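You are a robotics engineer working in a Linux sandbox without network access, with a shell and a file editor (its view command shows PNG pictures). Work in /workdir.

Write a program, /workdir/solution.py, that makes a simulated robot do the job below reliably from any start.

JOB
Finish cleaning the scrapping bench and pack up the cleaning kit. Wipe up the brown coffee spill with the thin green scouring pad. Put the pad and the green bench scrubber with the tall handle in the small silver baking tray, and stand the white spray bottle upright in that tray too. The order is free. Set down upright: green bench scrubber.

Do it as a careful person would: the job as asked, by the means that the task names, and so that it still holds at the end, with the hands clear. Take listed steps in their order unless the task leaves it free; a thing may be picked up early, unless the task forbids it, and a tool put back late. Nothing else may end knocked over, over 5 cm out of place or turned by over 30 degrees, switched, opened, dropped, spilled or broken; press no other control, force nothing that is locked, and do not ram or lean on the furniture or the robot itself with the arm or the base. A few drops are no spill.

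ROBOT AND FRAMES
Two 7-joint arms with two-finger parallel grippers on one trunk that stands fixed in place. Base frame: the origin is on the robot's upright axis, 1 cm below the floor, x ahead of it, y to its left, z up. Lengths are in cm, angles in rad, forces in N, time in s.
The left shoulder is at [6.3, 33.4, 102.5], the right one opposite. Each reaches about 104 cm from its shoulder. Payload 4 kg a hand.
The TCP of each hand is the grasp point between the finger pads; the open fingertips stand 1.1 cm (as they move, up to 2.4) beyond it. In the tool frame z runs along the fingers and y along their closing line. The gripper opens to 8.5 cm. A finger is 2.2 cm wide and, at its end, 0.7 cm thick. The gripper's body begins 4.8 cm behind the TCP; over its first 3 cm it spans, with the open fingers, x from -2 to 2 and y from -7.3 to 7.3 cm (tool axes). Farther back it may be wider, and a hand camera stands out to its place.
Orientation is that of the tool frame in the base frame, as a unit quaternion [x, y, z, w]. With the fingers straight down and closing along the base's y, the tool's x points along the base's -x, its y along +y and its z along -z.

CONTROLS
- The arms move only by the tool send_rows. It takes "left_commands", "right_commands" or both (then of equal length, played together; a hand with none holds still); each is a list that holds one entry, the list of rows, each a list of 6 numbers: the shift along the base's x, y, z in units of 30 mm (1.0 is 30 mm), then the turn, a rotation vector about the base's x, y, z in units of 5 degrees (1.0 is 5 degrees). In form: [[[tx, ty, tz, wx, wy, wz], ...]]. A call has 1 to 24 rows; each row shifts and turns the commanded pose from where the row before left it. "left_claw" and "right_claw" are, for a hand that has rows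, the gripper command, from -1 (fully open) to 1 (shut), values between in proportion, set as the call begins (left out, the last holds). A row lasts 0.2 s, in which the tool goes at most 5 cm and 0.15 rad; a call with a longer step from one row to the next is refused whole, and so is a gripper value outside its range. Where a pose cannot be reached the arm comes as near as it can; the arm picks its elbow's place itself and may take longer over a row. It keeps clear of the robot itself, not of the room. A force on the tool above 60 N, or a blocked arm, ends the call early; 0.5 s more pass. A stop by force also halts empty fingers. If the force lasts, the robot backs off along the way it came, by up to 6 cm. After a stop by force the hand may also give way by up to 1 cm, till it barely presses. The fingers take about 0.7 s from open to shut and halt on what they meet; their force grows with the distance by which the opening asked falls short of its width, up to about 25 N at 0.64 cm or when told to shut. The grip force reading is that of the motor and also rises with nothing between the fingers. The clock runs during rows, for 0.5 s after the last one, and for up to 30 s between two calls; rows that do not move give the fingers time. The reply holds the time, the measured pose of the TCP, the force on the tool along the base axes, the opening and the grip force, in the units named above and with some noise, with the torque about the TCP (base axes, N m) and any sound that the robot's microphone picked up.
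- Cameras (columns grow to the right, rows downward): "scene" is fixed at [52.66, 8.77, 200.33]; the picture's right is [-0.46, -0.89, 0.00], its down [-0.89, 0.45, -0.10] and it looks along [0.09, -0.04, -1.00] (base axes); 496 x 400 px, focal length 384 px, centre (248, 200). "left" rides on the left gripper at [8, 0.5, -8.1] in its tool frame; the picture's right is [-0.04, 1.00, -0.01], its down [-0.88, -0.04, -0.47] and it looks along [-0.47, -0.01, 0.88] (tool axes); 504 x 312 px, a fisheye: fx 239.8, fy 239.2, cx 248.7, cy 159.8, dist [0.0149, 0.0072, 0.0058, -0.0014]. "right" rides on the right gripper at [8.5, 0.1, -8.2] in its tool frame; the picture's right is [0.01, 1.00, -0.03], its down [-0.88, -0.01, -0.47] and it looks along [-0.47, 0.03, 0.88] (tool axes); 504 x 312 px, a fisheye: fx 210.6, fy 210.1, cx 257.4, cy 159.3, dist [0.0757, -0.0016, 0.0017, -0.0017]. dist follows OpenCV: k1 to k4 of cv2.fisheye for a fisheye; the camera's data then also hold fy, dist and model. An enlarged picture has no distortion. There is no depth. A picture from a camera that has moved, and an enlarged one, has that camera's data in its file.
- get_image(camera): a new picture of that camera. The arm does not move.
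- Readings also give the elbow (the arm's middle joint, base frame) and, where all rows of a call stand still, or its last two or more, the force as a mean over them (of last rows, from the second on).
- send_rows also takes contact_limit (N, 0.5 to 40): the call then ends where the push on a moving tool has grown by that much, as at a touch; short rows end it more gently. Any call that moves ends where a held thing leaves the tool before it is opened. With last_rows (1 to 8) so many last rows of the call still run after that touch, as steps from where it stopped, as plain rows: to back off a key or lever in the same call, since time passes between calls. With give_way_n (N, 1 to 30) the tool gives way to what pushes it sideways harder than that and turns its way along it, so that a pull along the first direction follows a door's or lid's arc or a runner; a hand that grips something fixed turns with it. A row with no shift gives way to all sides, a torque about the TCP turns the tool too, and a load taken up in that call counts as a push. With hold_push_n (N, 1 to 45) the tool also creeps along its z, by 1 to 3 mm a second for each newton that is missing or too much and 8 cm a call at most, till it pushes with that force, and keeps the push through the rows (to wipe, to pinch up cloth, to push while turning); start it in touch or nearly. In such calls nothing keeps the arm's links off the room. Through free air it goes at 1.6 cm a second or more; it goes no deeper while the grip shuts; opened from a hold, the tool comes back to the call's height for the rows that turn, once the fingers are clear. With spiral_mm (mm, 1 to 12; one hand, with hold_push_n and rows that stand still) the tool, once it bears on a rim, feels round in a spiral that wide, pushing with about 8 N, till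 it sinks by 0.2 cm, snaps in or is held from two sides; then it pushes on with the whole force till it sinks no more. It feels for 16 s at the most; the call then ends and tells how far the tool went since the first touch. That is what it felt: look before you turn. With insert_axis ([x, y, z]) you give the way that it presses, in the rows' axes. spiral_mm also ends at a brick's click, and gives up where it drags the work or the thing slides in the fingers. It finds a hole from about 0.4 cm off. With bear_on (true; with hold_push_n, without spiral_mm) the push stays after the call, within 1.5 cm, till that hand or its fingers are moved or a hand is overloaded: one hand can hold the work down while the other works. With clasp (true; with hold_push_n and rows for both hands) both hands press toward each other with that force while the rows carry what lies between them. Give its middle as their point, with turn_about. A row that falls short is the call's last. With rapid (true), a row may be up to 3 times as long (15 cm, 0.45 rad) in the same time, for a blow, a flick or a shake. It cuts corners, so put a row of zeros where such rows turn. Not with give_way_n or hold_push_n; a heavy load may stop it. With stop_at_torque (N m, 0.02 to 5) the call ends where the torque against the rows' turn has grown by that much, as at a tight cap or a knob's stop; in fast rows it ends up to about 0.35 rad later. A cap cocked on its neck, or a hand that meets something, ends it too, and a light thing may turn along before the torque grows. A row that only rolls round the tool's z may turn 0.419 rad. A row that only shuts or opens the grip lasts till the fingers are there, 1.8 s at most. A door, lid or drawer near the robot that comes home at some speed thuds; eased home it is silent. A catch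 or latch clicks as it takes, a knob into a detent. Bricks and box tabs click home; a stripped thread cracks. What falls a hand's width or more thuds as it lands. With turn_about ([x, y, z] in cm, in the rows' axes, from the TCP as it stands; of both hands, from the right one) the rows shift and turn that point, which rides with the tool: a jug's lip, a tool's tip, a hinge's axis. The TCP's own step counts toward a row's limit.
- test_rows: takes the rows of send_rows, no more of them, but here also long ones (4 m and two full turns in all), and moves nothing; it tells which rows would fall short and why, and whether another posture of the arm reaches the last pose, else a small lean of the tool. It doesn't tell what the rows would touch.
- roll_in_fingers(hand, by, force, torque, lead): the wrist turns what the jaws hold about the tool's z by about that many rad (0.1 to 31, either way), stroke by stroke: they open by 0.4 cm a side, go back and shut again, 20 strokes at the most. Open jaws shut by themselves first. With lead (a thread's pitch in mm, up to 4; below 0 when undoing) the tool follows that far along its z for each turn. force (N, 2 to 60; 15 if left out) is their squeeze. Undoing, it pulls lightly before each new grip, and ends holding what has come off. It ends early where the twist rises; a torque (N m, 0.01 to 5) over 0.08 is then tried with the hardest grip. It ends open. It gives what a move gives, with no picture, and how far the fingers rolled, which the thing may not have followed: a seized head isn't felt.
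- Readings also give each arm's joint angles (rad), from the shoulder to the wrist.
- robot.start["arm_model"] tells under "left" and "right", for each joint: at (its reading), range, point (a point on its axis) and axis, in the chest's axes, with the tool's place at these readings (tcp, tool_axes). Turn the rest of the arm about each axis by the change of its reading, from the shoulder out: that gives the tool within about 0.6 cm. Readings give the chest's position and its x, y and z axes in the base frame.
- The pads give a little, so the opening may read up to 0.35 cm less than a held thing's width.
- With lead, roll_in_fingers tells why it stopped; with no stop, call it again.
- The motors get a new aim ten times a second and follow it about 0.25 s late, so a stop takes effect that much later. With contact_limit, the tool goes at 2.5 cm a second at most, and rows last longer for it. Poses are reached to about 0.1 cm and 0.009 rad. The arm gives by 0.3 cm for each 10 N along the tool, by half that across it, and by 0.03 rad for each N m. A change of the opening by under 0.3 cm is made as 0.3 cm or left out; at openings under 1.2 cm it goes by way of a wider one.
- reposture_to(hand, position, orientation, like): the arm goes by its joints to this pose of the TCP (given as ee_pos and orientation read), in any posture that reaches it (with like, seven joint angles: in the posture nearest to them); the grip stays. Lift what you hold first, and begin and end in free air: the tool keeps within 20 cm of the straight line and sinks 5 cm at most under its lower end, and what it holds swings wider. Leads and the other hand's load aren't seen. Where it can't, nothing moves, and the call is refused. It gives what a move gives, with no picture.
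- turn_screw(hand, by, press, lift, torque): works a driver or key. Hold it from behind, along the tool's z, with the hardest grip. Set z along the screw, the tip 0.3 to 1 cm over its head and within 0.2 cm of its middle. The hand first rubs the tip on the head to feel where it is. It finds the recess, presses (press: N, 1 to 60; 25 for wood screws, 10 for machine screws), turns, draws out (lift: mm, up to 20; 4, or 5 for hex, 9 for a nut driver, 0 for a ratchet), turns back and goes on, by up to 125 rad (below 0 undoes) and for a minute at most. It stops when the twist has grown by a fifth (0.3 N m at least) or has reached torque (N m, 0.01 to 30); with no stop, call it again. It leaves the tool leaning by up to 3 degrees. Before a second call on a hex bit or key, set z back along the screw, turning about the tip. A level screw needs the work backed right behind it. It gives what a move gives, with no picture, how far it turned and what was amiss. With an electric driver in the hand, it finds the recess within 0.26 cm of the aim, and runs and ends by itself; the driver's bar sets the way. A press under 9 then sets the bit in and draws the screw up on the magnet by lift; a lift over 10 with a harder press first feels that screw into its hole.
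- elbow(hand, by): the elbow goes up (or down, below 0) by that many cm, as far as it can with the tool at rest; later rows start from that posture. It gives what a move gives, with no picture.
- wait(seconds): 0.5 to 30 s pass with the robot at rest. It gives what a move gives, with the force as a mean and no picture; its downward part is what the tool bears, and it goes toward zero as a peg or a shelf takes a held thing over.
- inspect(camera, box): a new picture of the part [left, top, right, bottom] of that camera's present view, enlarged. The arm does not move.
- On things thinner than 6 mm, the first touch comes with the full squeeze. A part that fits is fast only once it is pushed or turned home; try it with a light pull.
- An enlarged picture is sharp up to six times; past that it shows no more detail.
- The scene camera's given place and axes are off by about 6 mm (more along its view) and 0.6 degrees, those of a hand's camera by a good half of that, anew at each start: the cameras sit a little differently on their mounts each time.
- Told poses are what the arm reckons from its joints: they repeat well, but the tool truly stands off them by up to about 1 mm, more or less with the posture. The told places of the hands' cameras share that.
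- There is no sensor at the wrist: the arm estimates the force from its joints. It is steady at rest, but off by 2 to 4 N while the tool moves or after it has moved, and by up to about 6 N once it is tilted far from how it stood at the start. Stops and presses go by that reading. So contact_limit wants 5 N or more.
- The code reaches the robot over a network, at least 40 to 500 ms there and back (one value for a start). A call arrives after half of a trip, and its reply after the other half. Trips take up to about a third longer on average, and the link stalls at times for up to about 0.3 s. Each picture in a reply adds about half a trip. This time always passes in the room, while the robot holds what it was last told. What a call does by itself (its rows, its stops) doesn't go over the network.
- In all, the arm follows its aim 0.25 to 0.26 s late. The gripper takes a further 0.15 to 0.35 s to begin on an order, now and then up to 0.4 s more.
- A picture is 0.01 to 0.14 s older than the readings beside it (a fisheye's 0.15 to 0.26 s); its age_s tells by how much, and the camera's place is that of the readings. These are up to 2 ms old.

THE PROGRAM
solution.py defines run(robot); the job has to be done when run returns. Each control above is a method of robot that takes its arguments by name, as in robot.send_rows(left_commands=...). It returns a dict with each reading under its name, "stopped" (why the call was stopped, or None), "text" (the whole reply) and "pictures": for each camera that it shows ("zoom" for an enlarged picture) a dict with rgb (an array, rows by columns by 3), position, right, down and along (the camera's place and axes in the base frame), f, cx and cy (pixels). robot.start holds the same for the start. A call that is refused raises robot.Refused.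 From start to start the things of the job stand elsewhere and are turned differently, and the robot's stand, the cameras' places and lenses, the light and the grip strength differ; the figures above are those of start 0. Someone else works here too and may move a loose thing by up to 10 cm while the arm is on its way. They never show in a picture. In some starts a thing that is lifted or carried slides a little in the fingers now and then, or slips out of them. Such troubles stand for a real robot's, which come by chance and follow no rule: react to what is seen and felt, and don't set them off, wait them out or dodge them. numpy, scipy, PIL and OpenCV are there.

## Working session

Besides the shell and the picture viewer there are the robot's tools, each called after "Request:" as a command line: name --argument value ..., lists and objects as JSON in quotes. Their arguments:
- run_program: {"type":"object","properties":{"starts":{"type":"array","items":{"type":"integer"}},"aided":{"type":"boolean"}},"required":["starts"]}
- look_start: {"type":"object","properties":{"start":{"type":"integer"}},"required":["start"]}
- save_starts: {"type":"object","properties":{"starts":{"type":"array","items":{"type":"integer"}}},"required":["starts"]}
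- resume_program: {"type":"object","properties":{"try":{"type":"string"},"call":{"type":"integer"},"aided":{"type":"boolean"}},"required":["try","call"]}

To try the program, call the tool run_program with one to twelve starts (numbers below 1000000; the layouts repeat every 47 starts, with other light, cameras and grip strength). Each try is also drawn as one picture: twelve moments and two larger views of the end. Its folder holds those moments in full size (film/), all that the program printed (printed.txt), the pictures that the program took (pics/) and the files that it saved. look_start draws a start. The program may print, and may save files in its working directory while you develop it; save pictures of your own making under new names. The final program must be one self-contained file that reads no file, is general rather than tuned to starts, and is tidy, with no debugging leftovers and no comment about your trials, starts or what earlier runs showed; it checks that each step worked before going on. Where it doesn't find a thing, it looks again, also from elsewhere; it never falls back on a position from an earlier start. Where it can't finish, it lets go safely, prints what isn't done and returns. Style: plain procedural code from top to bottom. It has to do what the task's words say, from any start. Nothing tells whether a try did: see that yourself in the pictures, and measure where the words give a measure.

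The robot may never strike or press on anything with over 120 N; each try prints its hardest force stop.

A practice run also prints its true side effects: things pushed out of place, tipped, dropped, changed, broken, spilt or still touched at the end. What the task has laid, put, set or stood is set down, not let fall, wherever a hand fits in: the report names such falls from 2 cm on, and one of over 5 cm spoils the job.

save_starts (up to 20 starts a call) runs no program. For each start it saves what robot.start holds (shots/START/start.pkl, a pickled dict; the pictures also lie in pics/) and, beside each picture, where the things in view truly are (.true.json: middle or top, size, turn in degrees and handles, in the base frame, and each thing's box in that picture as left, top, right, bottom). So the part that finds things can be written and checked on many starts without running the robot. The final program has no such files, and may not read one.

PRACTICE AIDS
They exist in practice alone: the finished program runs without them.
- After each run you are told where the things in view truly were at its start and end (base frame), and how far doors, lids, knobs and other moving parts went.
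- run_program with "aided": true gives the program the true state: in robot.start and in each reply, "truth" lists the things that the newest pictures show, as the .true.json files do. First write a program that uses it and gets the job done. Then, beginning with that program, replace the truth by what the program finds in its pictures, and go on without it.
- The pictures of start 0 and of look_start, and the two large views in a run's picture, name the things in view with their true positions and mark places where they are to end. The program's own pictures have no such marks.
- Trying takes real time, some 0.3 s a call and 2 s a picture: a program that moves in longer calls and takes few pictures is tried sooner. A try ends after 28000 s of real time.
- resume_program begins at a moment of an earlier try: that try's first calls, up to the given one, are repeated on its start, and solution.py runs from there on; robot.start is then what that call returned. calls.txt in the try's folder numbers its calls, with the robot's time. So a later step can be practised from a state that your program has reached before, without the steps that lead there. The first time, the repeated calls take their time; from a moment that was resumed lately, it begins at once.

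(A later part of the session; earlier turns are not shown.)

Request:
run_program --starts '[2,3,6,7,8,9,11,13]' --aided true

```text
start 2: the program ran to its end; ended at 129 s after 77 calls; force stops 0; side effects: scouring pad was laid on the spill, not wiped over it; bench scrubber was let fall 4 cm into its place; picture: runs/018_start2/film.png
truly, at the start (base frame, cm): scouring pad middle [80.4, 4.0, 92.1], turned -27.0 degrees; baking tray middle [62.3, 27.5, 92.6], turned 82.0 degrees; bench scrubber middle [92.8, 32.4, 101.8], turned 111.0 degrees; sanitiser bottle middle [89.2, -22.2, 105.1], turned 157.0 degrees
truly, at the end (base frame, cm): scouring pad middle [80.4, 4.0, 92.1], turned -27.0 degrees; baking tray middle [62.3, 27.5, 92.6], turned 82.0 degrees; bench scrubber middle [90.8, 30.2, 101.8], turned 101.0 degrees; sanitiser bottle middle [82.9, -24.6, 105.1], turned 152.0 degrees; sanitiser bottle trigger middle [86.1, -26.3, 114.1], turned to -0.0 degrees (shut 0.0, open 20.0)
truly, parts that move: mug cupboard right door turns from 0 (shut) to 105 (open) degrees: 0 at the start, 0 to 0 on the way, 0 at the end; cloth cupboard right door turns from 0 (shut) to 105 (open) degrees: 0 at the start, 0 to 0 on the way, 0 at the end; sanitiser bottle trigger turns from 0 (shut) to 20 (open) degrees: -0 at the start, -0 to -0 on the way, -0 at the end
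59 Trouble: test drop bottle
117 Trouble: test drop scrubber
: test over

t 128 cpu 24

start 3: the program ran to its end; ended at 156 s after 83 calls; force stops 0; side effects: scouring pad was laid on the spill, not wiped over it; picture: runs/018_start3/film.png
truly, at the start (base frame, cm): scouring pad middle [49.1, -73.5, 92.1], turned -89.0 degrees; baking tray middle [63.8, -29.0, 92.6], turned 155.0 degrees; bench scrubber middle [93.1, -36.6, 101.8], turned -20.0 degrees; sanitiser bottle middle [59.6, -86.2, 105.1], turned -33.0 degrees
truly, at the end (base frame, cm): scouring pad middle [49.1, -73.5, 92.1], turned -89.0 degrees; baking tray middle [64.0, -28.2, 92.6], turned 158.0 degrees; bench scrubber middle [85.1, -49.8, 101.8], turned -26.0 degrees; sanitiser bottle middle [69.5, -54.3, 105.1], turned -10.0 degrees; sanitiser bottle trigger middle [65.9, -53.7, 114.1], turned to -0.0 degrees (shut 0.0, open 20.0)
truly, parts that move: sanitiser bottle trigger turns from 0 (shut) to 20 (open) degrees: -0 at the start, -0 to -0 on the way, -0 at the end; cloth cupboard right door turns from 0 (shut) to 105 (open) degrees: 10 at the start, 10 to 10 on the way, 10 at the end
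67 Trouble: test drop bottle
140 Trouble: test drop scrubber
: test over

t 155 cpu 26

start 6: the program ran to its end; ended at 22 s after 5 calls; force stops 0; side effects: scouring pad was laid on the spill, not wiped over it; picture: runs/018_start6/film.png
truly, at the start (base frame, cm): scouring pad middle [81.3, -21.3, 93.0], turned -103.0 degrees; baking tray middle [56.8, 26.1, 93.5], turned -81.0 degrees; bench scrubber middle [76.0, 26.4, 102.7], turned 94.0 degrees; sanitiser bottle middle [93.5, -15.2, 106.0], turned 126.0 degrees
truly, at the end (base frame, cm): scouring pad middle [81.3, -21.3, 93.0], turned -103.0 degrees; baking tray middle [56.8, 26.1, 93.5], turned -81.0 degrees; bench scrubber middle [76.0, 26.4, 102.7], turned 94.0 degrees; sanitiser bottle middle [93.5, -15.2, 106.0], turned 126.0 degrees
ile "solution.py", line 1877, in wipe_spill
    take_hold(robot, world, plan); lift(robot, world); h = plan["hand"]; st = plan["stops"]
    ~~~~~~~~~^^^^^^^^^^^^^^^^^^^^
  File "solution.py", line 1837, in f
    out = g(*a, **kw)
  File "solution.py", line 1317, in take_hold
    name, hand = plan["name"], plan["hand"]
                 ~~~~^^^^^^^^
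TypeError: 'NoneType' object is not subscriptable

t 20 cpu 2

start 7: the program ran to its end; ended at 280 s after 107 calls; force stops 0; side effects: sanitiser spray tipped; sanitiser spray on the floor; sanitiser spray was dropped, not set down; scouring pad was laid on the spill, not wiped over it; picture: runs/018_start7/film.png
truly, at the start (base frame, cm): scouring pad middle [78.2, -23.6, 93.1], turned 111.0 degrees; baking tray middle [64.5, 20.3, 93.6], turned 50.0 degrees; bench scrubber middle [93.5, 15.1, 102.8], turned 152.0 degrees; sanitiser bottle middle [89.2, -15.8, 106.1], turned 100.0 degrees
truly, at the end (base frame, cm): scouring pad middle [78.2, -23.6, 93.1], turned 111.0 degrees; baking tray middle [64.5, 20.3, 93.6], turned 50.0 degrees; bench scrubber middle [93.5, 15.1, 102.8], turned 152.0 degrees; sanitiser bottle middle [39.4, -25.2, 3.3], turned -32.0 degrees
truly, parts that move: sanitiser bottle trigger turns from 0 (shut) to 20 (open) degrees: -0 at the start, -0 to -0 on the way, -0 at the end
55 Trouble: test drop bottle
81 Trouble: the bottle did not stay standing
188 Trouble: not found: bottle
280 Trouble: not found: bottle
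280 Not done: the spill is not wiped up
280 Not done: the pad is not packed in the tray
280 Not done: the bottle is not packed in the tray
280 Not done: the scrubber is not packed in the tray
t 280 cpu 65

start 8: the program ran to its end; ended at 158 s after 92 calls; force stops 0; side effects: scouring pad was laid on the spill, not wiped over it; picture: runs/018_start8/film.png
truly, at the start (base frame, cm): scouring pad middle [73.2, -11.5, 92.9], turned 147.0 degrees; baking tray middle [61.4, 14.2, 93.5], turned 168.0 degrees; bench scrubber middle [73.3, 35.0, 102.6], turned -145.0 degrees; sanitiser bottle middle [94.2, -36.7, 106.0], turned -157.0 degrees
truly, at the end (base frame, cm): scouring pad middle [73.2, -11.5, 92.9], turned 147.0 degrees; baking tray middle [61.4, 14.2, 93.5], turned 168.0 degrees; bench scrubber middle [71.7, 42.8, 102.6], turned 108.0 degrees; sanitiser bottle middle [69.6, -37.6, 106.0], turned -154.0 degrees; sanitiser bottle trigger middle [72.9, -36.0, 115.0], turned to -0.0 degrees (shut 0.0, open 20.0)
truly, parts that move: sanitiser bottle trigger turns from 0 (shut) to 20 (open) degrees: -0 at the start, -0 to -0 on the way, -0 at the end; mug cupboard right door turns from 0 (shut) to 105 (open) degrees: 17.7 at the start, 17.7 to 17.7 on the way, 17.7 at the end; cloth cupboard right door turns from 0 (shut) to 105 (open) degrees: 0 at the start, 0 to 0 on the way, 0 at the end; rinse tap lever turns from 0 (shut) to 60 (open) degrees: -0 at the start, -0 to -0 on the way, -0 at the end
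68 Trouble: test drop bottle
137 Trouble: test drop scrubber
137 Trouble: there is no way to carry the scrubber
137 Trouble: there is no way to carry the scrubber
: test over

t 156 cpu 29

start 9: the program ran to its end; ended at 423 s after 212 calls; force stops 0; side effects: sanitiser spray tipped; sanitiser spray was dropped, not set down; scouring pad was laid on the spill, not wiped over it; sanitiser bottle was let fall 19 cm into its place; picture: runs/018_start9/film.png
truly, at the start (base frame, cm): scouring pad middle [58.4, -0.2, 91.9], turned -6.0 degrees; baking tray middle [60.4, 25.2, 92.4], turned 174.0 degrees; bench scrubber middle [87.0, -42.9, 101.6], turned 24.0 degrees; sanitiser bottle middle [91.0, 26.9, 104.9], turned -73.0 degrees
truly, at the end (base frame, cm): scouring pad middle [58.4, -0.2, 91.9], turned -6.0 degrees; baking tray middle [60.0, 24.7, 92.4], turned 173.0 degrees; bench scrubber middle [87.0, -42.9, 101.6], turned 24.0 degrees; sanitiser bottle middle [87.3, 33.4, 94.2], turned -130.0 degrees; dinner plate middle [66.6, 84.2, 92.4], turned -26.0 degrees; dinner plate middle [63.0, 108.2, 92.4], turned -119.0 degrees
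truly, parts that move: sanitiser bottle trigger turns from 0 (shut) to 20 (open) degrees: -0 at the start, -0 to -0 on the way, -0 at the end
53 Trouble: test drop bottle
123 Trouble: the left arm was stopped on its way
143 Trouble: the left arm was stopped on its way
192 Trouble: the left arm was stopped on its way
231 Trouble: the bottle is not where it was
263 Trouble: the bottle is not where it was
297 Trouble: the bottle is not where it was
333 Trouble: the bottle is not where it was
366 Trouble: the bottle is not where it was
402 Trouble: the bottle is not where it was
 time abort

t 423 cpu 88

start 11: the program ran to its end; ended at 126 s after 71 calls; force stops 0; side effects: scouring pad was laid on the spill, not wiped over it; bench scrubber was let fall 4 cm into its place; picture: runs/018_start11/film.png
truly, at the start (base frame, cm): scouring pad middle [91.1, -4.5, 93.0], turned 168.0 degrees; baking tray middle [64.2, 14.6, 93.6], turned 3.0 degrees; bench scrubber middle [88.2, 16.8, 102.7], turned -82.0 degrees; sanitiser bottle middle [80.2, -15.6, 106.1], turned 16.0 degrees; sanitiser bottle trigger middle [76.6, -16.6, 115.1], turned to -0.0 degrees (shut 0.0, open 20.0)
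truly, at the end (base frame, cm): scouring pad middle [91.1, -4.5, 93.0], turned 168.0 degrees; baking tray middle [64.2, 14.6, 93.6], turned 3.0 degrees; bench scrubber middle [52.3, -31.4, 102.7], turned -93.0 degrees; sanitiser bottle middle [71.1, -34.0, 106.1], turned 13.0 degrees; sanitiser bottle trigger middle [67.5, -34.9, 115.1], turned to -0.0 degrees (shut 0.0, open 20.0)
truly, parts that move: sanitiser bottle trigger turns from 0 (shut) to 20 (open) degrees: -0 at the start, -0 to -0 on the way, -0 at the end; rinse tap lever turns from 0 (shut) to 60 (open) degrees: -0 at the start, -0 to -0 on the way, -0 at the end
52 Trouble: test drop bottle
59 Trouble: the bottle slipped out of the fingers
115 Trouble: test drop scrubber
: test over

t 125 cpu 20

start 13: the program ran to its end; ended at 293 s after 136 calls; force stops 0; side effects: scouring pad was laid on the spill, not wiped over it; picture: runs/018_start13/film.png
truly, at the start (base frame, cm): scouring pad middle [73.0, -15.7, 92.8], turned -107.0 degrees; baking tray middle [66.6, 22.8, 93.4], turned 79.0 degrees; bench scrubber middle [94.4, 13.1, 102.5], turned -35.0 degrees; sanitiser bottle middle [87.6, -14.8, 105.8], turned -7.0 degrees
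truly, at the end (base frame, cm): scouring pad middle [72.9, -15.5, 92.8], turned -106.0 degrees; baking tray middle [66.6, 22.8, 93.4], turned 79.0 degrees; bench scrubber middle [93.9, 8.1, 102.5], turned -33.0 degrees; sanitiser bottle middle [64.9, -36.2, 105.9], turned 23.0 degrees; sanitiser bottle trigger middle [61.6, -37.7, 114.9], turned to -0.0 degrees (shut 0.0, open 20.0)
truly, parts that move: sanitiser bottle trigger turns from 0 (shut) to 20 (open) degrees: -0 at the start, -0 to -0 on the way, -0 at the end
59 Trouble: test drop bottle
109 Trouble: the bottle is not where it was
147 Trouble: the bottle is not where it was
274 Trouble: test drop scrubber
: test over

t 291 cpu 43
```

```bash
cd /workdir/dev; f(){ ./lg.sh $1 $2 $3 | grep -v '^  File\|^    [~^a-z]\|^Trace\|^      ' | sed 's/force on the tool change[d]*//; s/{right_claw.*}\|{left_claw.*}/J/' | cut -c1-112; }; f 018_start7 20 47; echo; f 018_start13 26 92 | grep -v repo
```

```text
20 send r 6 [85.5 -9.2 115.1] F[-1 -6 -6] w3.08 in[-5.3 0.3 0.7] z17.5 tilt0
21 send r 6 [85.5 -9.1 114.1] F[-1 -4 -6] w3.08 in[-5.1 0.2 2.1] z16.3 tilt4
22 send r 1 [85.4 -9.1 114.2] F[-2 -3 -3] w4.92 J in[-7.3 0.1 3.2] z14.0 tilt5
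23 send r 3 [81.5 -11.5 115.9] F[-2 -4 -6] w4.92 in[-8.0 -1.4 2.8] z15.2 tilt15
24 send r 1 [81.6 -11.5 116.0] F[-1 -3 -0] w3.55 J in[-7.9 -1.8 3.1] z15.2 tilt15
24 PRINT Trouble: test drop bottle
24 set_down
    #4 bottle m0.65 [77.6 -8.7 115.4] err [0.2 -0.2 -0.2] yaw 0.4 lean 14.1/15
28 send r 7 [81.5 -9.6 119.2] F[-1 -4 -5] w3.55 in[-7.9 -1.7 3.2] z18.0 tilt2
    #5 bottle m0.63 [82.1 -9.2 109.7] err [0.1 -0.2 -0.1] yaw -0.3 lean 0.5/2
32 send r 6 [81.5 -1.0 119.2] F[-3 -3 -7] w3.55 in[-7.9 -1.7 3.2] z18.0 tilt1
    #6 bottle m0.59 [82.4 -0.7 90.0] err [0.2 -0.1 -0.0] yaw 0.0 lean 0.7/1
36 send r 1 [81.4 -0.9 119.2] F[-3 -3 -8] w3.55 in[-7.9 -1.7 3.2] z17.9 tilt1
37 send r 5 [81.5 -1.0 116.1] F[-3 -3 -7] w3.55 in[-7.9 -1.7 3.1] z14.8 tilt0
38 send r 10 [81.5 -0.9 114.8] F[-3 -2 -2] w3.55 {cl: 5} STOP9  in[-8.0 -1.7 3.1] z13.5 tilt1
38 let_go right
39 send r 1 [81.5 -0.8 114.7] F[-3 -2 -3] w5.17 J
40 MOVED bottle [-10.6 -0.6 2.6] 6
40 send r 9 [71.9 -1.2 117.4] F[-2 -4 -7] w5.17
41 MOVED bottle [0.5 0.1 0.0] 4
    #7 bottle NOT FOUND m0.71 [82.4 -0.8 89.5] err [10.5 0.8 -2.6] yaw -0.5 lean 0.2/4
42 PRINT Trouble: the bottle did not stay standing
43 MOVED bottle [-29.6 -36.7 3.8] 38
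43 repo r 46 -36 119 
44 MOVED bottle [-2.5 13.2 -108.8] 90
44 repo r 37 -33 111 
45 MOVED bottle [-0.4 0.2 -0.5] 91
45 repo r 50 -39 128 
45 survey

26 send r 3 [67.7 -23.9 112.0] F[-1 -4 0] w5.00 in[-7.0 0.2 3.2] z14.0 tilt12
27 send r 1 [67.6 -24.0 112.1] F[-3 -4 3] w1.44 J in[-6.8 1.1 3.3] z14.0 tilt17
27 PRINT Trouble: test drop bottle
27 let_go right
28 MOVED bottle [0.0 -0.6 -0.1] 19
28 send r 1 [67.6 -24.0 111.9] F[-2 -3 0] w3.03 J
29 MOVED bottle [-10.4 -9.7 -11.4] 91
29 send r 9 [58.7 -20.5 109.2] F[-0 0 0] w3.03
    #4 bottle NOT FOUND m0.13 [72.8 -18.6 -38.3] err [6.6 11.9 13.5] yaw -12.3 lean 24.3/91
35 survey
    #5 pad m0.74 [73.2 -15.7 72.5] err [0.1 -0.0 0.2] yaw -0.5 
38 stand_up
38 take_hold
39 send r 1 [49.1 -30.6 127.5] F[-1 0 -1] w6.03 J
    #6 bottle m0.70 [68.5 -22.5 -25.1] err [-0.1 0.1 0.2] yaw 0.9 lean 90.2/91
44 send r 6 [58.3 -39.6 100.7] F[-1 -1 0] w6.03
    #7 bottle m0.72 [68.5 -22.5 -25.2] err [-0.1 0.1 0.2] yaw 0.8 lean 90.4/91
47 MOVED bottle [-0.3 0.2 0.0] 91
47 send r 4 [60.1 -39.6 96.1] F[-1 0 1] w6.03
    #8 bottle m0.73 [68.3 -22.4 -25.8] err [-0.1 0.1 0.4] yaw 1.2 lean 90.8/91
50 send r 7 [55.1 -39.9 108.5] F[-2 0 -1] w6.03
50 PRINT Trouble: the bottle is not where it was
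51 survey
    #9 pad m0.75 [73.0 -15.7 72.8] err [-0.1 -0.0 0.1] yaw -0.2 
54 stand_up
54 take_hold
    #10 bottle m0.70 [68.5 -22.5 -26.4] err [-0.1 -0.0 0.2] yaw 0.6 lean 90.2/91
59 send r 6 [57.6 -39.3 100.7] F[-3 1 0] w6.03
    #11 bottle m0.74 [68.6 -22.6 -26.6] err [-0.0 -0.0 0.2] yaw 0.4 lean 90.4/91
62 send r 4 [59.7 -39.4 96.1] F[-2 1 2] w6.03
    #12 bottle m0.72 [67.8 -22.2 -22.7] err [-0.2 0.1 0.4] yaw 0.3 lean 91.2/91
65 send r 7 [53.8 -39.4 108.0] F[-2 2 -1] w6.03
65 PRINT Trouble: the bottle is not where it was
66 survey
    #13 pad m0.76 [73.0 -15.7 72.9] err [-0.1 -0.0 0.1] yaw -0.1 
69 stand_up
69 take_hold
    #14 bottle m0.70 [67.9 -22.4 -23.7] err [-0.1 -0.0 0.2] yaw 0.3 lean 90.4/91
74 send r 6 [58.4 -38.4 100.8] F[-2 0 1] w6.03
    #15 bottle m0.68 [67.9 -22.3 -23.8] err [-0.1 0.0 0.1] yaw 0.2 lean 88.8/91
77 send r 4 [60.0 -39.4 96.2] F[-2 1 2] w6.03
    #16 bottle m0.68 [68.0 -22.4 -24.0] err [-0.1 0.0 0.2] yaw 0.0 lean 89.3/91
80 send r 1 [60.0 -39.4 96.2] F[-1 1 2] w3.11 J
81 send r 24 [64.2 -34.4 108.4] F[-1 -0 -6] w3.07 in[-5.4 0.3 0.9] z11.4 tilt44
82 send r 24 [67.2 -21.6 111.8] F[-0 -4 4] w3.07 in[-5.4 0.2 0.8] z14.1 tilt1
82 set_down
    #17 bottle m0.72 [67.9 -22.8 9.0] err [-0.1 0.1 -0.1] yaw -0.0 lean 1.2/1
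86 send r 8 [66.7 -24.3 115.2] F[-1 -1 -9] w3.07 in[-5.4 0.3 0.8] z17.5 tilt0
    #18 bottle m0.72 [67.2 -25.3 12.5] err [-0.1 0.0 -0.1] yaw 0.5 lean 0.6/0
90 send r 9 [64.4 -35.6 115.8] F[-2 -0 -8] w3.07 in[-5.4 0.3 0.8] z18.0 tilt1
KeyboardInterrupt: test over
```

```bash
cd /workdir/dev; cat > f.sh <<'E'
#!/bin/bash
./lg.sh $1 $2 $3 | grep -v '^  File\|^    [~^a-z]\|^Trace\|^      \|^Keyb' | sed 's/force on the tool change[d]*//; s/{right_claw.*}\|{left_claw.*}/J/' | cut -c1-${4:-112}
E
chmod +x f.sh; ./f.sh 018_start9 22 122 | grep -v "pad m0\|survey\|stand_up\|take_hold\| J$"
```

```text
22 send l 6 [87.8 16.3 114.2] F[0 -2 -7] w3.08 in[-5.3 -0.3 0.8] z17.3 tilt0
23 send l 6 [87.8 16.3 113.0] F[1 -2 -10] w3.08 in[-5.1 -0.2 2.3] z15.9 tilt5
24 send l 1 [87.8 16.2 113.2] F[0 -1 -2] w4.93 J in[-7.4 -0.8 3.4] z13.6 tilt5
25 send l 3 [83.2 17.2 114.9] F[-1 -2 -8] w4.99 in[-8.0 0.4 3.0] z14.9 tilt14
26 send l 1 [83.3 17.2 115.0] F[-0 -2 -2] w3.56 J in[-8.2 1.4 3.6] z14.6 tilt16
26 PRINT Trouble: test drop bottle
26 set_down
    #4 bottle m0.59 [81.1 12.6 -83.8] err [0.2 -0.0 0.0] yaw 0.2 lean 14.4/16
30 send l 7 [83.5 14.8 118.5] F[-2 -3 -8] w3.56 in[-8.2 1.4 3.6] z17.9 tilt2
    #5 bottle m0.55 [84.7 14.3 -88.0] err [0.1 -0.0 0.2] yaw -2.0 lean 0.5/2
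34 send l 10 [84.6 -0.7 118.3] F[-1 -3 -8] w3.56 in[-8.1 1.4 3.7] z17.8 tilt1
    #6 bottle m0.54 [85.6 -1.3 -118.3] err [0.2 0.1 0.0] yaw -0.3 lean 1.1/1
38 send l 1 [84.7 -0.3 118.4] F[-1 -4 -7] w3.56 in[-8.2 1.4 3.7] z17.8 tilt2
39 send l 5 [84.6 -0.6 115.2] F[-2 -4 -7] w3.56 in[-8.1 1.4 3.6] z14.7 tilt2
40 send l 10 [84.6 -0.5 114.0] F[-2 -3 -4] w3.56 {cl: 5} STOP9  in[-8.1 1.5 3.5] z13.5 tilt2
40 let_go left
41 MOVED bottle [0.3 0.6 0.0] 3
42 MOVED bottle [-7.7 7.1 2.6] 7
42 send l 9 [77.5 6.2 116.5] F[-2 -2 -8] w5.17
43 MOVED bottle [0.3 -0.3 0.0] 5
    #7 bottle m0.65 [77.0 6.0 -122.6] err [-0.1 0.0 0.0] yaw 0.4 lean 4.4/4
45 MOVED bottle [-13.9 71.5 10.5] 13
45 repo l 65 76 126 
46 MOVED bottle [-61.1 11.9 14.9] 23
46 repo l 6 87 140 
47 MOVED bottle [46.8 -48.6 -24.0] 6
47 repo l 49 41 118 
48 MOVED bottle [2.2 -6.5 11.3] 9
48 repo l 52 36 129 
    #8 bottle NOT FOUND m0.15 [77.0 6.0 -122.6] err [25.9 -28.3 -12.8] yaw 23.4 lean 4.4/9
    #8 bottle NOT FOUND m0.28 [77.0 6.0 -122.6] err [25.9 -28.3 -12.8] yaw 23.4 lean 4.4/9
52 MOVED bottle [-5.3 -5.1 -12.3] 21
52 repo l 48 30 117 
53 MOVED bottle [5.2 -7.1 3.3] 13
53 repo l 52 23 121 
54 MOVED bottle [10.1 -2.9 2.1] 10
54 repo l 62 20 123 
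55 repo r 48 -55 110 
56 repo r 51 -69 114 
57 repo r 62 -57 126 
58 repo r 58 -27 122 
    #9 bottle NOT FOUND m0.17 [77.0 6.0 -122.6] err [15.9 -13.2 -6.0] yaw 20.4 lean 4.4/9
    #9 bottle NOT FOUND m0.23 [77.0 6.0 -122.6] err [15.9 -13.2 -6.0] yaw 20.4 lean 4.4/9
62 MOVED bottle [3.0 -6.4 0.6] 11
62 repo l 64 14 123 stopped (left hand): the held thing left the tool; the comma
62 PRINT Trouble: the left arm was stopped on its way
63 MOVED bottle [-5.0 -5.4 -5.4] 10
63 repo l 59 8 118 
64 MOVED bottle [-2.7 -9.2 4.7] 20
64 repo l 57 0 122 
65 MOVED bottle [2.2 1.7 -1.9] 13
65 repo l 60 0 121 
    #10 bottle NOT FOUND m0.28 [77.0 6.0 -122.6] err [18.5 6.1 -4.1] yaw -10.6 lean 4.4/13
    #10 bottle NOT FOUND m0.27 [77.0 6.0 -122.6] err [18.5 6.1 -4.1] yaw -10.6 lean 4.4/13
69 MOVED bottle [7.5 12.1 1.2] 20
69 repo l 64 8 123 stopped (left hand): the held thing left the tool; the comma
69 PRINT Trouble: the left arm was stopped on its way
70 MOVED bottle [1.5 13.7 -1.9] 28
70 repo l 65 20 120 
71 MOVED bottle [0.1 -7.7 0.2] 37
71 repo l 62 14 119 
72 MOVED bottle [-3.1 3.1 1.5] 14
72 repo l 62 20 123 
    #11 bottle NOT FOUND m0.24 [77.0 6.0 -122.6] err [12.5 -14.9 -5.0] yaw 38.4 lean 4.4/14
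    #11 bottle NOT FOUND m0.26 [77.0 6.0 -122.6] err [12.5 -14.9 -5.0] yaw 38.4 lean 4.4/14
    #12 bottle NOT FOUND m0.20 [77.0 6.0 -122.6] err [12.5 -14.9 -5.1] yaw 38.4 lean 4.4/14
    #12 bottle NOT FOUND m0.27 [77.0 6.0 -122.6] err [12.5 -14.9 -5.1] yaw 38.4 lean 4.4/14
79 MOVED bottle [2.5 14.5 -5.2] 15
79 repo l 65 32 117 
80 MOVED bottle [-2.4 5.7 4.5] 14
80 repo l 64 37 122 
81 MOVED bottle [-4.6 -37.7 -1.2] 14
81 repo l 59 0 121 
    #13 bottle NOT FOUND m0.19 [77.0 6.0 -122.6] err [17.0 2.6 -3.2] yaw 8.4 lean 4.4/14
    #13 bottle NOT FOUND m0.22 [77.0 6.0 -122.6] err [17.0 2.6 -3.2] yaw 8.4 lean 4.4/14
85 MOVED bottle [26.6 31.0 -16.1] 93
85 repo l 67 34 122 stopped (left hand): the held thing left the tool; the comma
85 PRINT Trouble: the left arm was stopped on its way
86 MOVED tray [-0.4 -0.5 0.0] 0
86 MOVED bottle [-0.5 -1.1 -0.6] 91
86 repo l 62 22 123 
87 repo l 51 19 122 
88 repo l 45 36 130 
    #14 bottle NOT FOUND m0.08 [77.0 6.0 -122.6] err [-9.1 -27.3 13.5] yaw 7.4 lean 4.4/91
93 repo l 48 65 121 
94 repo l 50 73 116 
95 repo l 76 64 117 
96 repo l 84 26 105 
    #15 bottle m0.60 [77.0 41.9 -130.2] err [0.2 0.0 0.4] yaw -0.2 lean 90.7/91
100 send l 6 [88.0 28.4 99.2] F[0 -2 -2] w6.05
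    #16 bottle m0.63 [77.2 42.3 -131.1] err [0.3 0.3 -0.3] yaw -1.1 lean 89.5/91
103 send l 4 [90.8 29.5 95.2] F[-2 -3 5] w6.12
    #17 bottle m0.53 [77.9 43.0 -134.2] err [0.5 0.5 -1.1] yaw -4.2 lean 83.6/91
106 send l 7 [83.5 26.4 104.8] F[-1 -2 0] w6.05
106 PRINT Trouble: the bottle is not where it was
107 repo l 65 54 112 
108 repo l 54 52 124 
109 repo l 45 36 130 
114 repo l 54 43 123 
115 repo l 69 37 112 
116 repo l 84 26 105 
    #19 bottle m0.59 [77.0 41.9 -130.2] err [0.2 0.0 0.3] yaw -0.2 lean 90.7/91
120 send l 6 [88.0 28.3 99.2] F[1 -2 -1] w6.05
    #20 bottle m0.62 [77.2 42.4 -131.2] err [0.3 0.3 -0.4] yaw -1.2 lean 89.3/91
```

```bash
cd /workdir/dev/src && wc -l *.py && cat 00_head.py 05_shapes.py 10_geometry.py
```

```text
   91 00_head.py
   27 05_shapes.py
   82 10_geometry.py
   91 20_arms.py
   50 25_calls.py
  105 30_room.py
  105 40_travel.py
   74 50_cameras.py
  154 55_things.py
   98 57_lines.py
   96 58_look.py
   98 60_places.py
  336 62_carry.py
  168 65_slide.py
  119 70_pad.py
   88 90_run.py
 1782 total
"""Wipe up the spill with the scouring pad, then pack the pad, the scrubber and the bottle into the tray.

The pad is wider than the jaws open. It is slid under the fingertips over the spill and on to the
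bench's front edge, pinched there and laid in the tray. The scrubber is carried by its handle and the
bottle by its neck. Lengths are in cm; angles are in degrees, except for joints and rotation vectors.
"""
import time

import cv2
import numpy as np
from scipy import ndimage
from scipy.linalg import block_diag
from scipy.spatial import ConvexHull
from scipy.spatial.transform import Rotation

HANDS = ("left", "right")
CAMERAS = ("scene", "left", "right")
TALL = ("bottle", "scrubber")
OTHER = {"left": "right", "right": "left"}
UP = np.array([0.0, 0.0, 1.0])
GRID = np.stack(np.meshgrid(np.arange(-10.0, 140.0), np.arange(-135.0, 135.0), 0.0, indexing="ij"), -1)[:, :, 0]
RANDOM = np.random.default_rng(0)

OPEN = 8.5
LEAST_ELBOW_BEND = 0.15
ROLL_JOINT_RESERVE = 0.2
BLOCKED = 1000.0
HOVER = 4.0
STAND_OFF = 13.0
RETREAT = 10.0
CARRYING_HEIGHT = 4.4
ROWS_BETWEEN_LOOKS = 13
# How far, and toward which bearing, the middle of a carry may leave the straight line.
DETOURS = np.array([(0, 0)] + [(far, angle + 3 * far) for far in (9, 19) for angle in range(0, 360, 60)])
LOOKOUT_SIDE = 85
ROUNDS = 20
STROKE = 22.0
SLIDE_STEP = 0.28
PINCH_WIDTH = 3.8
LAYING_WIDTH = 4.0
HANDLE_TOP = np.array([-6.87, 0.0, 19.6])
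HANDLE_AXIS = np.array([-0.41, 0.0, 0.91])
CLEAR_WIDTH = 6.0
# Weights in N: of the things, and of the arm as it bears on its elbow, its wrist and its TCP.
WEIGHTS = {"scrubber": 2.5, "bottle": 8.0}
ARM_WEIGHTS = np.array([19.4, 19.0, 11.4])
SHOULDER_TORQUE = 34.3
HELD_WIDTHS = {"pad": (0.2, 1.4), "scrubber": (1.2, 3.2), "bottle": (1.5, 5.2)}
RUBBING = np.array([(3, 2, 0), (-3, 2, 0), (3, -2, 0), (-3, -2, 0), (3, 0, 0), (-3, 0, 0)])
PAD_THICKNESS = 0.9
PAD_BEHIND_EDGE = 2.2
TRAY_FLOOR = 0.35
# Half length and half width of each foot, and of the room inside the tray.
FEET = {"pad": (7.5, 5.0), "scrubber": (8.5, 4.1), "bottle": (5.4, 2.9), "tray": (15.0, 11.0)}
TRAY_ROOM = np.array([14.3, 10.3])
# Holds on the bottle's neck that keep the fingers under its trigger: the least and the most angle between
# the hand's side and the trigger's, the height, the tool's pitch, and a cost.
NECK_HOLDS = [(140, 180, 19.1, 0, 0), (140, 180, 19.1, 10, 0.5), (80, 135, 18.3, 0, 3), (95, 135, 18.3, 10, 3),
              (70, 100, 18.2, -8, 4), (30, 65, 18.0, -16, 7), (0, 25, 17.5, -8, 4)]
FALLEN_NECK_HOLDS = [(45 + max(pitch, 0) * 0.7, 140, 18.8, pitch, abs(pitch) / 8) for pitch in range(-42, 50, 13)]
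# A thing counts as level up to one lean and as fallen from another; the ways in which it may have tipped.
LEVEL = 4.5
FALLEN = 9.0
TIPPINGS = [(92, 0), (-92, 0), (60, 0), (-60, 0), (22, 0), (-22, 0), (0, 20), (0, -20), (0, -90)]
USUAL_BENCH_HEIGHT = 92.0
PICTURE_AGE = 0.3
# How far off the setup may be at first: each camera's shift and turn on its mount, then the bench's height.
SETUP_SPREAD = np.append(np.repeat([0.7, 0.01, 0.35, 0.006, 0.35, 0.006], 3), 3.0)
SETUP_DRIFT = np.append(0.03 * SETUP_SPREAD[:18], 0.01)

# Boxes (lowest corner, highest corner) to keep clear of, each in its owner's frame. A thing's frame
# lies under the middle of its foot; the bench's lies on its front edge, with x toward the wall.
BOXES = {
    "robot": [((-8, -3, 70), (-2, 3, 220)), ((-9, -47, 0), (18, 47, 75)), ((-99, -200, 0), (-26, 200, 220)),
              ((1, 27.5, 70), (11.5, 39, 107.5)), ((1, -39, 70), (11.5, -27.5, 107.5))],
    "bench": [((0, -200, -99), (70, 200, 0)), ((60, -200, 0), (99, 200, 99)), ((51, -200, 29), (99, 200, 99)),
              ((8, -200, 52), (99, 200, 130))],
    "tray": [((-15, -11, 0), (-14, 11, 2)), ((14, -11, 0), (15, 11, 2)),
             ((-15, -11, 0), (15, -10, 2)), ((-15, 10, 0), (15, 11, 2))],
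    "pad": [((-7.5, -5, 0), (7.5, 5, 0.9))],
    "scrubber": [((-8.5, -4.1, 0), (8.5, 4.1, 4)), ((-4.5, -1.1, 4), (0.3, 1.1, 13)),
                 ((-8, -1.1, 13), (-3, 1.1, 20.5))],
    "bottle": [((-5.25, -2.9, 0), (5.25, 2.9, 15)), ((-5.85, -1.6, 15), (3.9, 1.6, 27))],
}

# Balls round the arm: (share of the way along the bone, radius), and (x, y, z, radius) in the tool frame.
UPPER_ARM_BALLS = np.array([(0.4, 5.3), (0.6, 5.3), (0.8, 5.8), (1.0, 7.0)])
FOREARM_BALLS = np.array([(0.22, 6.0), (0.42, 4.8), (0.6, 4.3), (0.8, 5.0), (1.0, 5.7)])
HAND_BALLS = np.array([(0, 0, -25.5, 5.0), (0, 0, -20.5, 4.2), (0, 0, -16, 4.6), (0, 0, -12, 4.3), (0, 0, -8.3, 4.1),
                       (5.8, 2.3, -15.5, 2.9), (5.8, -2.3, -15.5, 2.9), (8.4, 0, -9.3, 2.4), (-4.4, 0, -9.8, 2.5)])

# What the things look like: convex parts of one colour, each wrapped round level sections
# (z, middle x, half length, half width, roundness from 0 for a rectangle to 1 for an ellipse).
PARTS = {
    "pad": [("green", [(0, 0, 7.35, 4.9, 0), (0.85, 0, 7.35, 4.9, 0)])],
    "scrubber": [("lime", [(0, 0, 8.45, 3.95, 0), (0.7, 0, 8.45, 3.95, 0)]),
                 ("white", [(0.9, 0, 7.45, 4.15, 1), (1.8, 0, 6.85, 3.6, 1), (5.7, -0.4, 1.85, 1.05, 1)]),
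                 ("lime", [(5.7, -1.25, 1.0, 1.05, 1), (8.8, -2, 1.1, 1.07, 1)]),
                 ("lime", [(8.8, -2, 1.1, 1.07, 1), (19.6, -6.87, 1.1, 1.07, 1), (20.25, -6.35, 0.3, 0.6, 1)])],
    "bottle": [("white", [(0.3, 0, 5.2, 2.8, 0.8), (9.3, 0, 5.35, 2.9, 0.8), (11.9, 0, 4.6, 2.55, 0.8),
                          (18.4, 0, 1.35, 1.35, 1)]),
               ("teal", [(20.8, 0, 1.6, 1.6, 1), (22.6, 0, 1.6, 1.6, 1)]),
               ("teal", [(20.1, -4.1, 0.28, 0.56, 0), (22, -4.35, 0.33, 0.56, 0)]),
               ("teal", [(22, -4.35, 0.33, 0.56, 0), (24.45, -3.75, 0.36, 0.56, 0)]),
               ("teal", [(25.2, -5.2, 0.58, 0.73, 0), (26.7, -5.2, 0.58, 0.73, 0)]),
               ("white", [(23.9, 1.4, 2.3, 1.2, 0.2), (24.95, -0.45, 3.95, 1.2, 0.2), (26.4, -0.8, 3.6, 1.2, 0.2),
                          (26.85, -1.6, 2.8, 1.1, 0.2)])],
}
# Pairs of a bright and a dark line: round the tray (how far each lies outside its outline, and their height),
# and along the bench's edge (how far each lies behind it).
TRAY_CONTRASTS = [(0.0, 0.4, 1.7), (-0.1, 0.3, 1.7), (-0.1, -0.5, 1.7),
                  (-0.7, -1.1, 0.5), (-0.6, -1.0, 0.5), (-0.2, 0.2, 0.5)]
EDGE_CONTRASTS = np.array([(0.25, -0.25), (0.25, 0.75), (0.9, 1.45)])
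ALONG_EDGE = np.arange(-60.0, 61.0, 2.0)
# Hue, the spread allowed round it, and the saturations at which a colour begins and is full.
COLOURS = {"green": (130, 30, 0.08, 0.35), "lime": (84, 20, 0.2, 0.6), "teal": (185, 24, 0.12, 0.5),
           "brown": (25, 30, 0.3, 0.6)}

# ---------------------------------------------------------------- geometry

def turn(axes, degrees):
    """The rotation matrix, or a stack of them, for one angle about each of the named axes."""
    degrees = np.atleast_1d(degrees)
    matrices = Rotation.from_euler(axes, degrees.reshape(-1, len(axes)), degrees=True).as_matrix()
    return matrices.reshape(degrees.shape[:-1] + (3, 3))


def frame(position=(0, 0, 0), rotation=np.eye(3)):
    """One 4x4 pose, or a stack of them."""
    position, rotation = np.asarray(position, float), np.asarray(rotation, float)
    pose = np.zeros(np.broadcast_shapes(position.shape[:-1], rotation.shape[:-2]) + (4, 4))
    pose[..., :3, :3], pose[..., :3, 3], pose[..., 3, 3] = rotation, position, 1.0
    return pose


def shifted(pose, by):
    return frame(pose[..., :3, 3] + np.asarray(by, float), pose[..., :3, :3])


def backed(tool, distance):
    return shifted(tool, -distance * tool[..., :3, 2])


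def placed(pose, points):
    """Points given in the frame of each pose, in the base frame."""
    return np.asarray(points, float) @ np.swapaxes(pose[..., :3, :3], -1, -2) + pose[..., None, :3, 3]


def heading(degrees):
    angle = np.radians(degrees)
    return np.stack([np.cos(angle), np.sin(angle), 0 * angle], -1)


def bearing(vector):
    return np.degrees(np.arctan2(vector[..., 1], vector[..., 0]))


def wrap(degrees, period=360.0):
    return (degrees + period / 2) % period - period / 2


def length(vector):
    return np.linalg.norm(vector, axis=-1)


def turn_between(first, second):
    """Rotation vectors, in base axes, that lead from the first poses to the second."""
    change = second[..., :3, :3] @ np.swapaxes(first[..., :3, :3], -1, -2)
    return Rotation.from_matrix(change.reshape(-1, 3, 3)).as_rotvec().reshape(change.shape[:-1])


def apart(first, second):
    """How unlike two poses are: their distance, and 1 cm for each 0.1 rad of turn."""
    return length(first[..., :3, 3] - second[..., :3, 3]) + 10 * length(turn_between(first, second))


def lean(pose):
    return np.degrees(np.arccos(np.clip(pose[2, 2], -1, 1)))


def between(first, second, steps):
    """Evenly spaced poses after the first, up to and with the second."""
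    first, second = np.broadcast_arrays(first, second)
    share = np.arange(1, steps + 1)[:, None] / steps
    turns = turn_between(first, second)[..., None, :] * share
    rotation = Rotation.from_rotvec(turns.reshape(-1, 3)).as_matrix().reshape(turns.shape + (3,))
    start, end = first[..., None, :3, 3], second[..., None, :3, 3]
    return frame(start + share * (end - start), rotation @ first[..., None, :3, :3])


def combinations(*choices):
    """Every combination of the choices, as one flat array for each."""
    return [values.ravel() for values in np.meshgrid(*choices, indexing="ij")]


def aim(azimuth, pitch, roll=0.0):
    """Tool axes: fingers toward azimuth, pitch below level, camera on top at no roll."""
    angles = np.stack(np.broadcast_arrays(azimuth, np.add(pitch, 90.0), np.add(roll, 180.0)), -1)
    return turn("ZYZ", angles)
```

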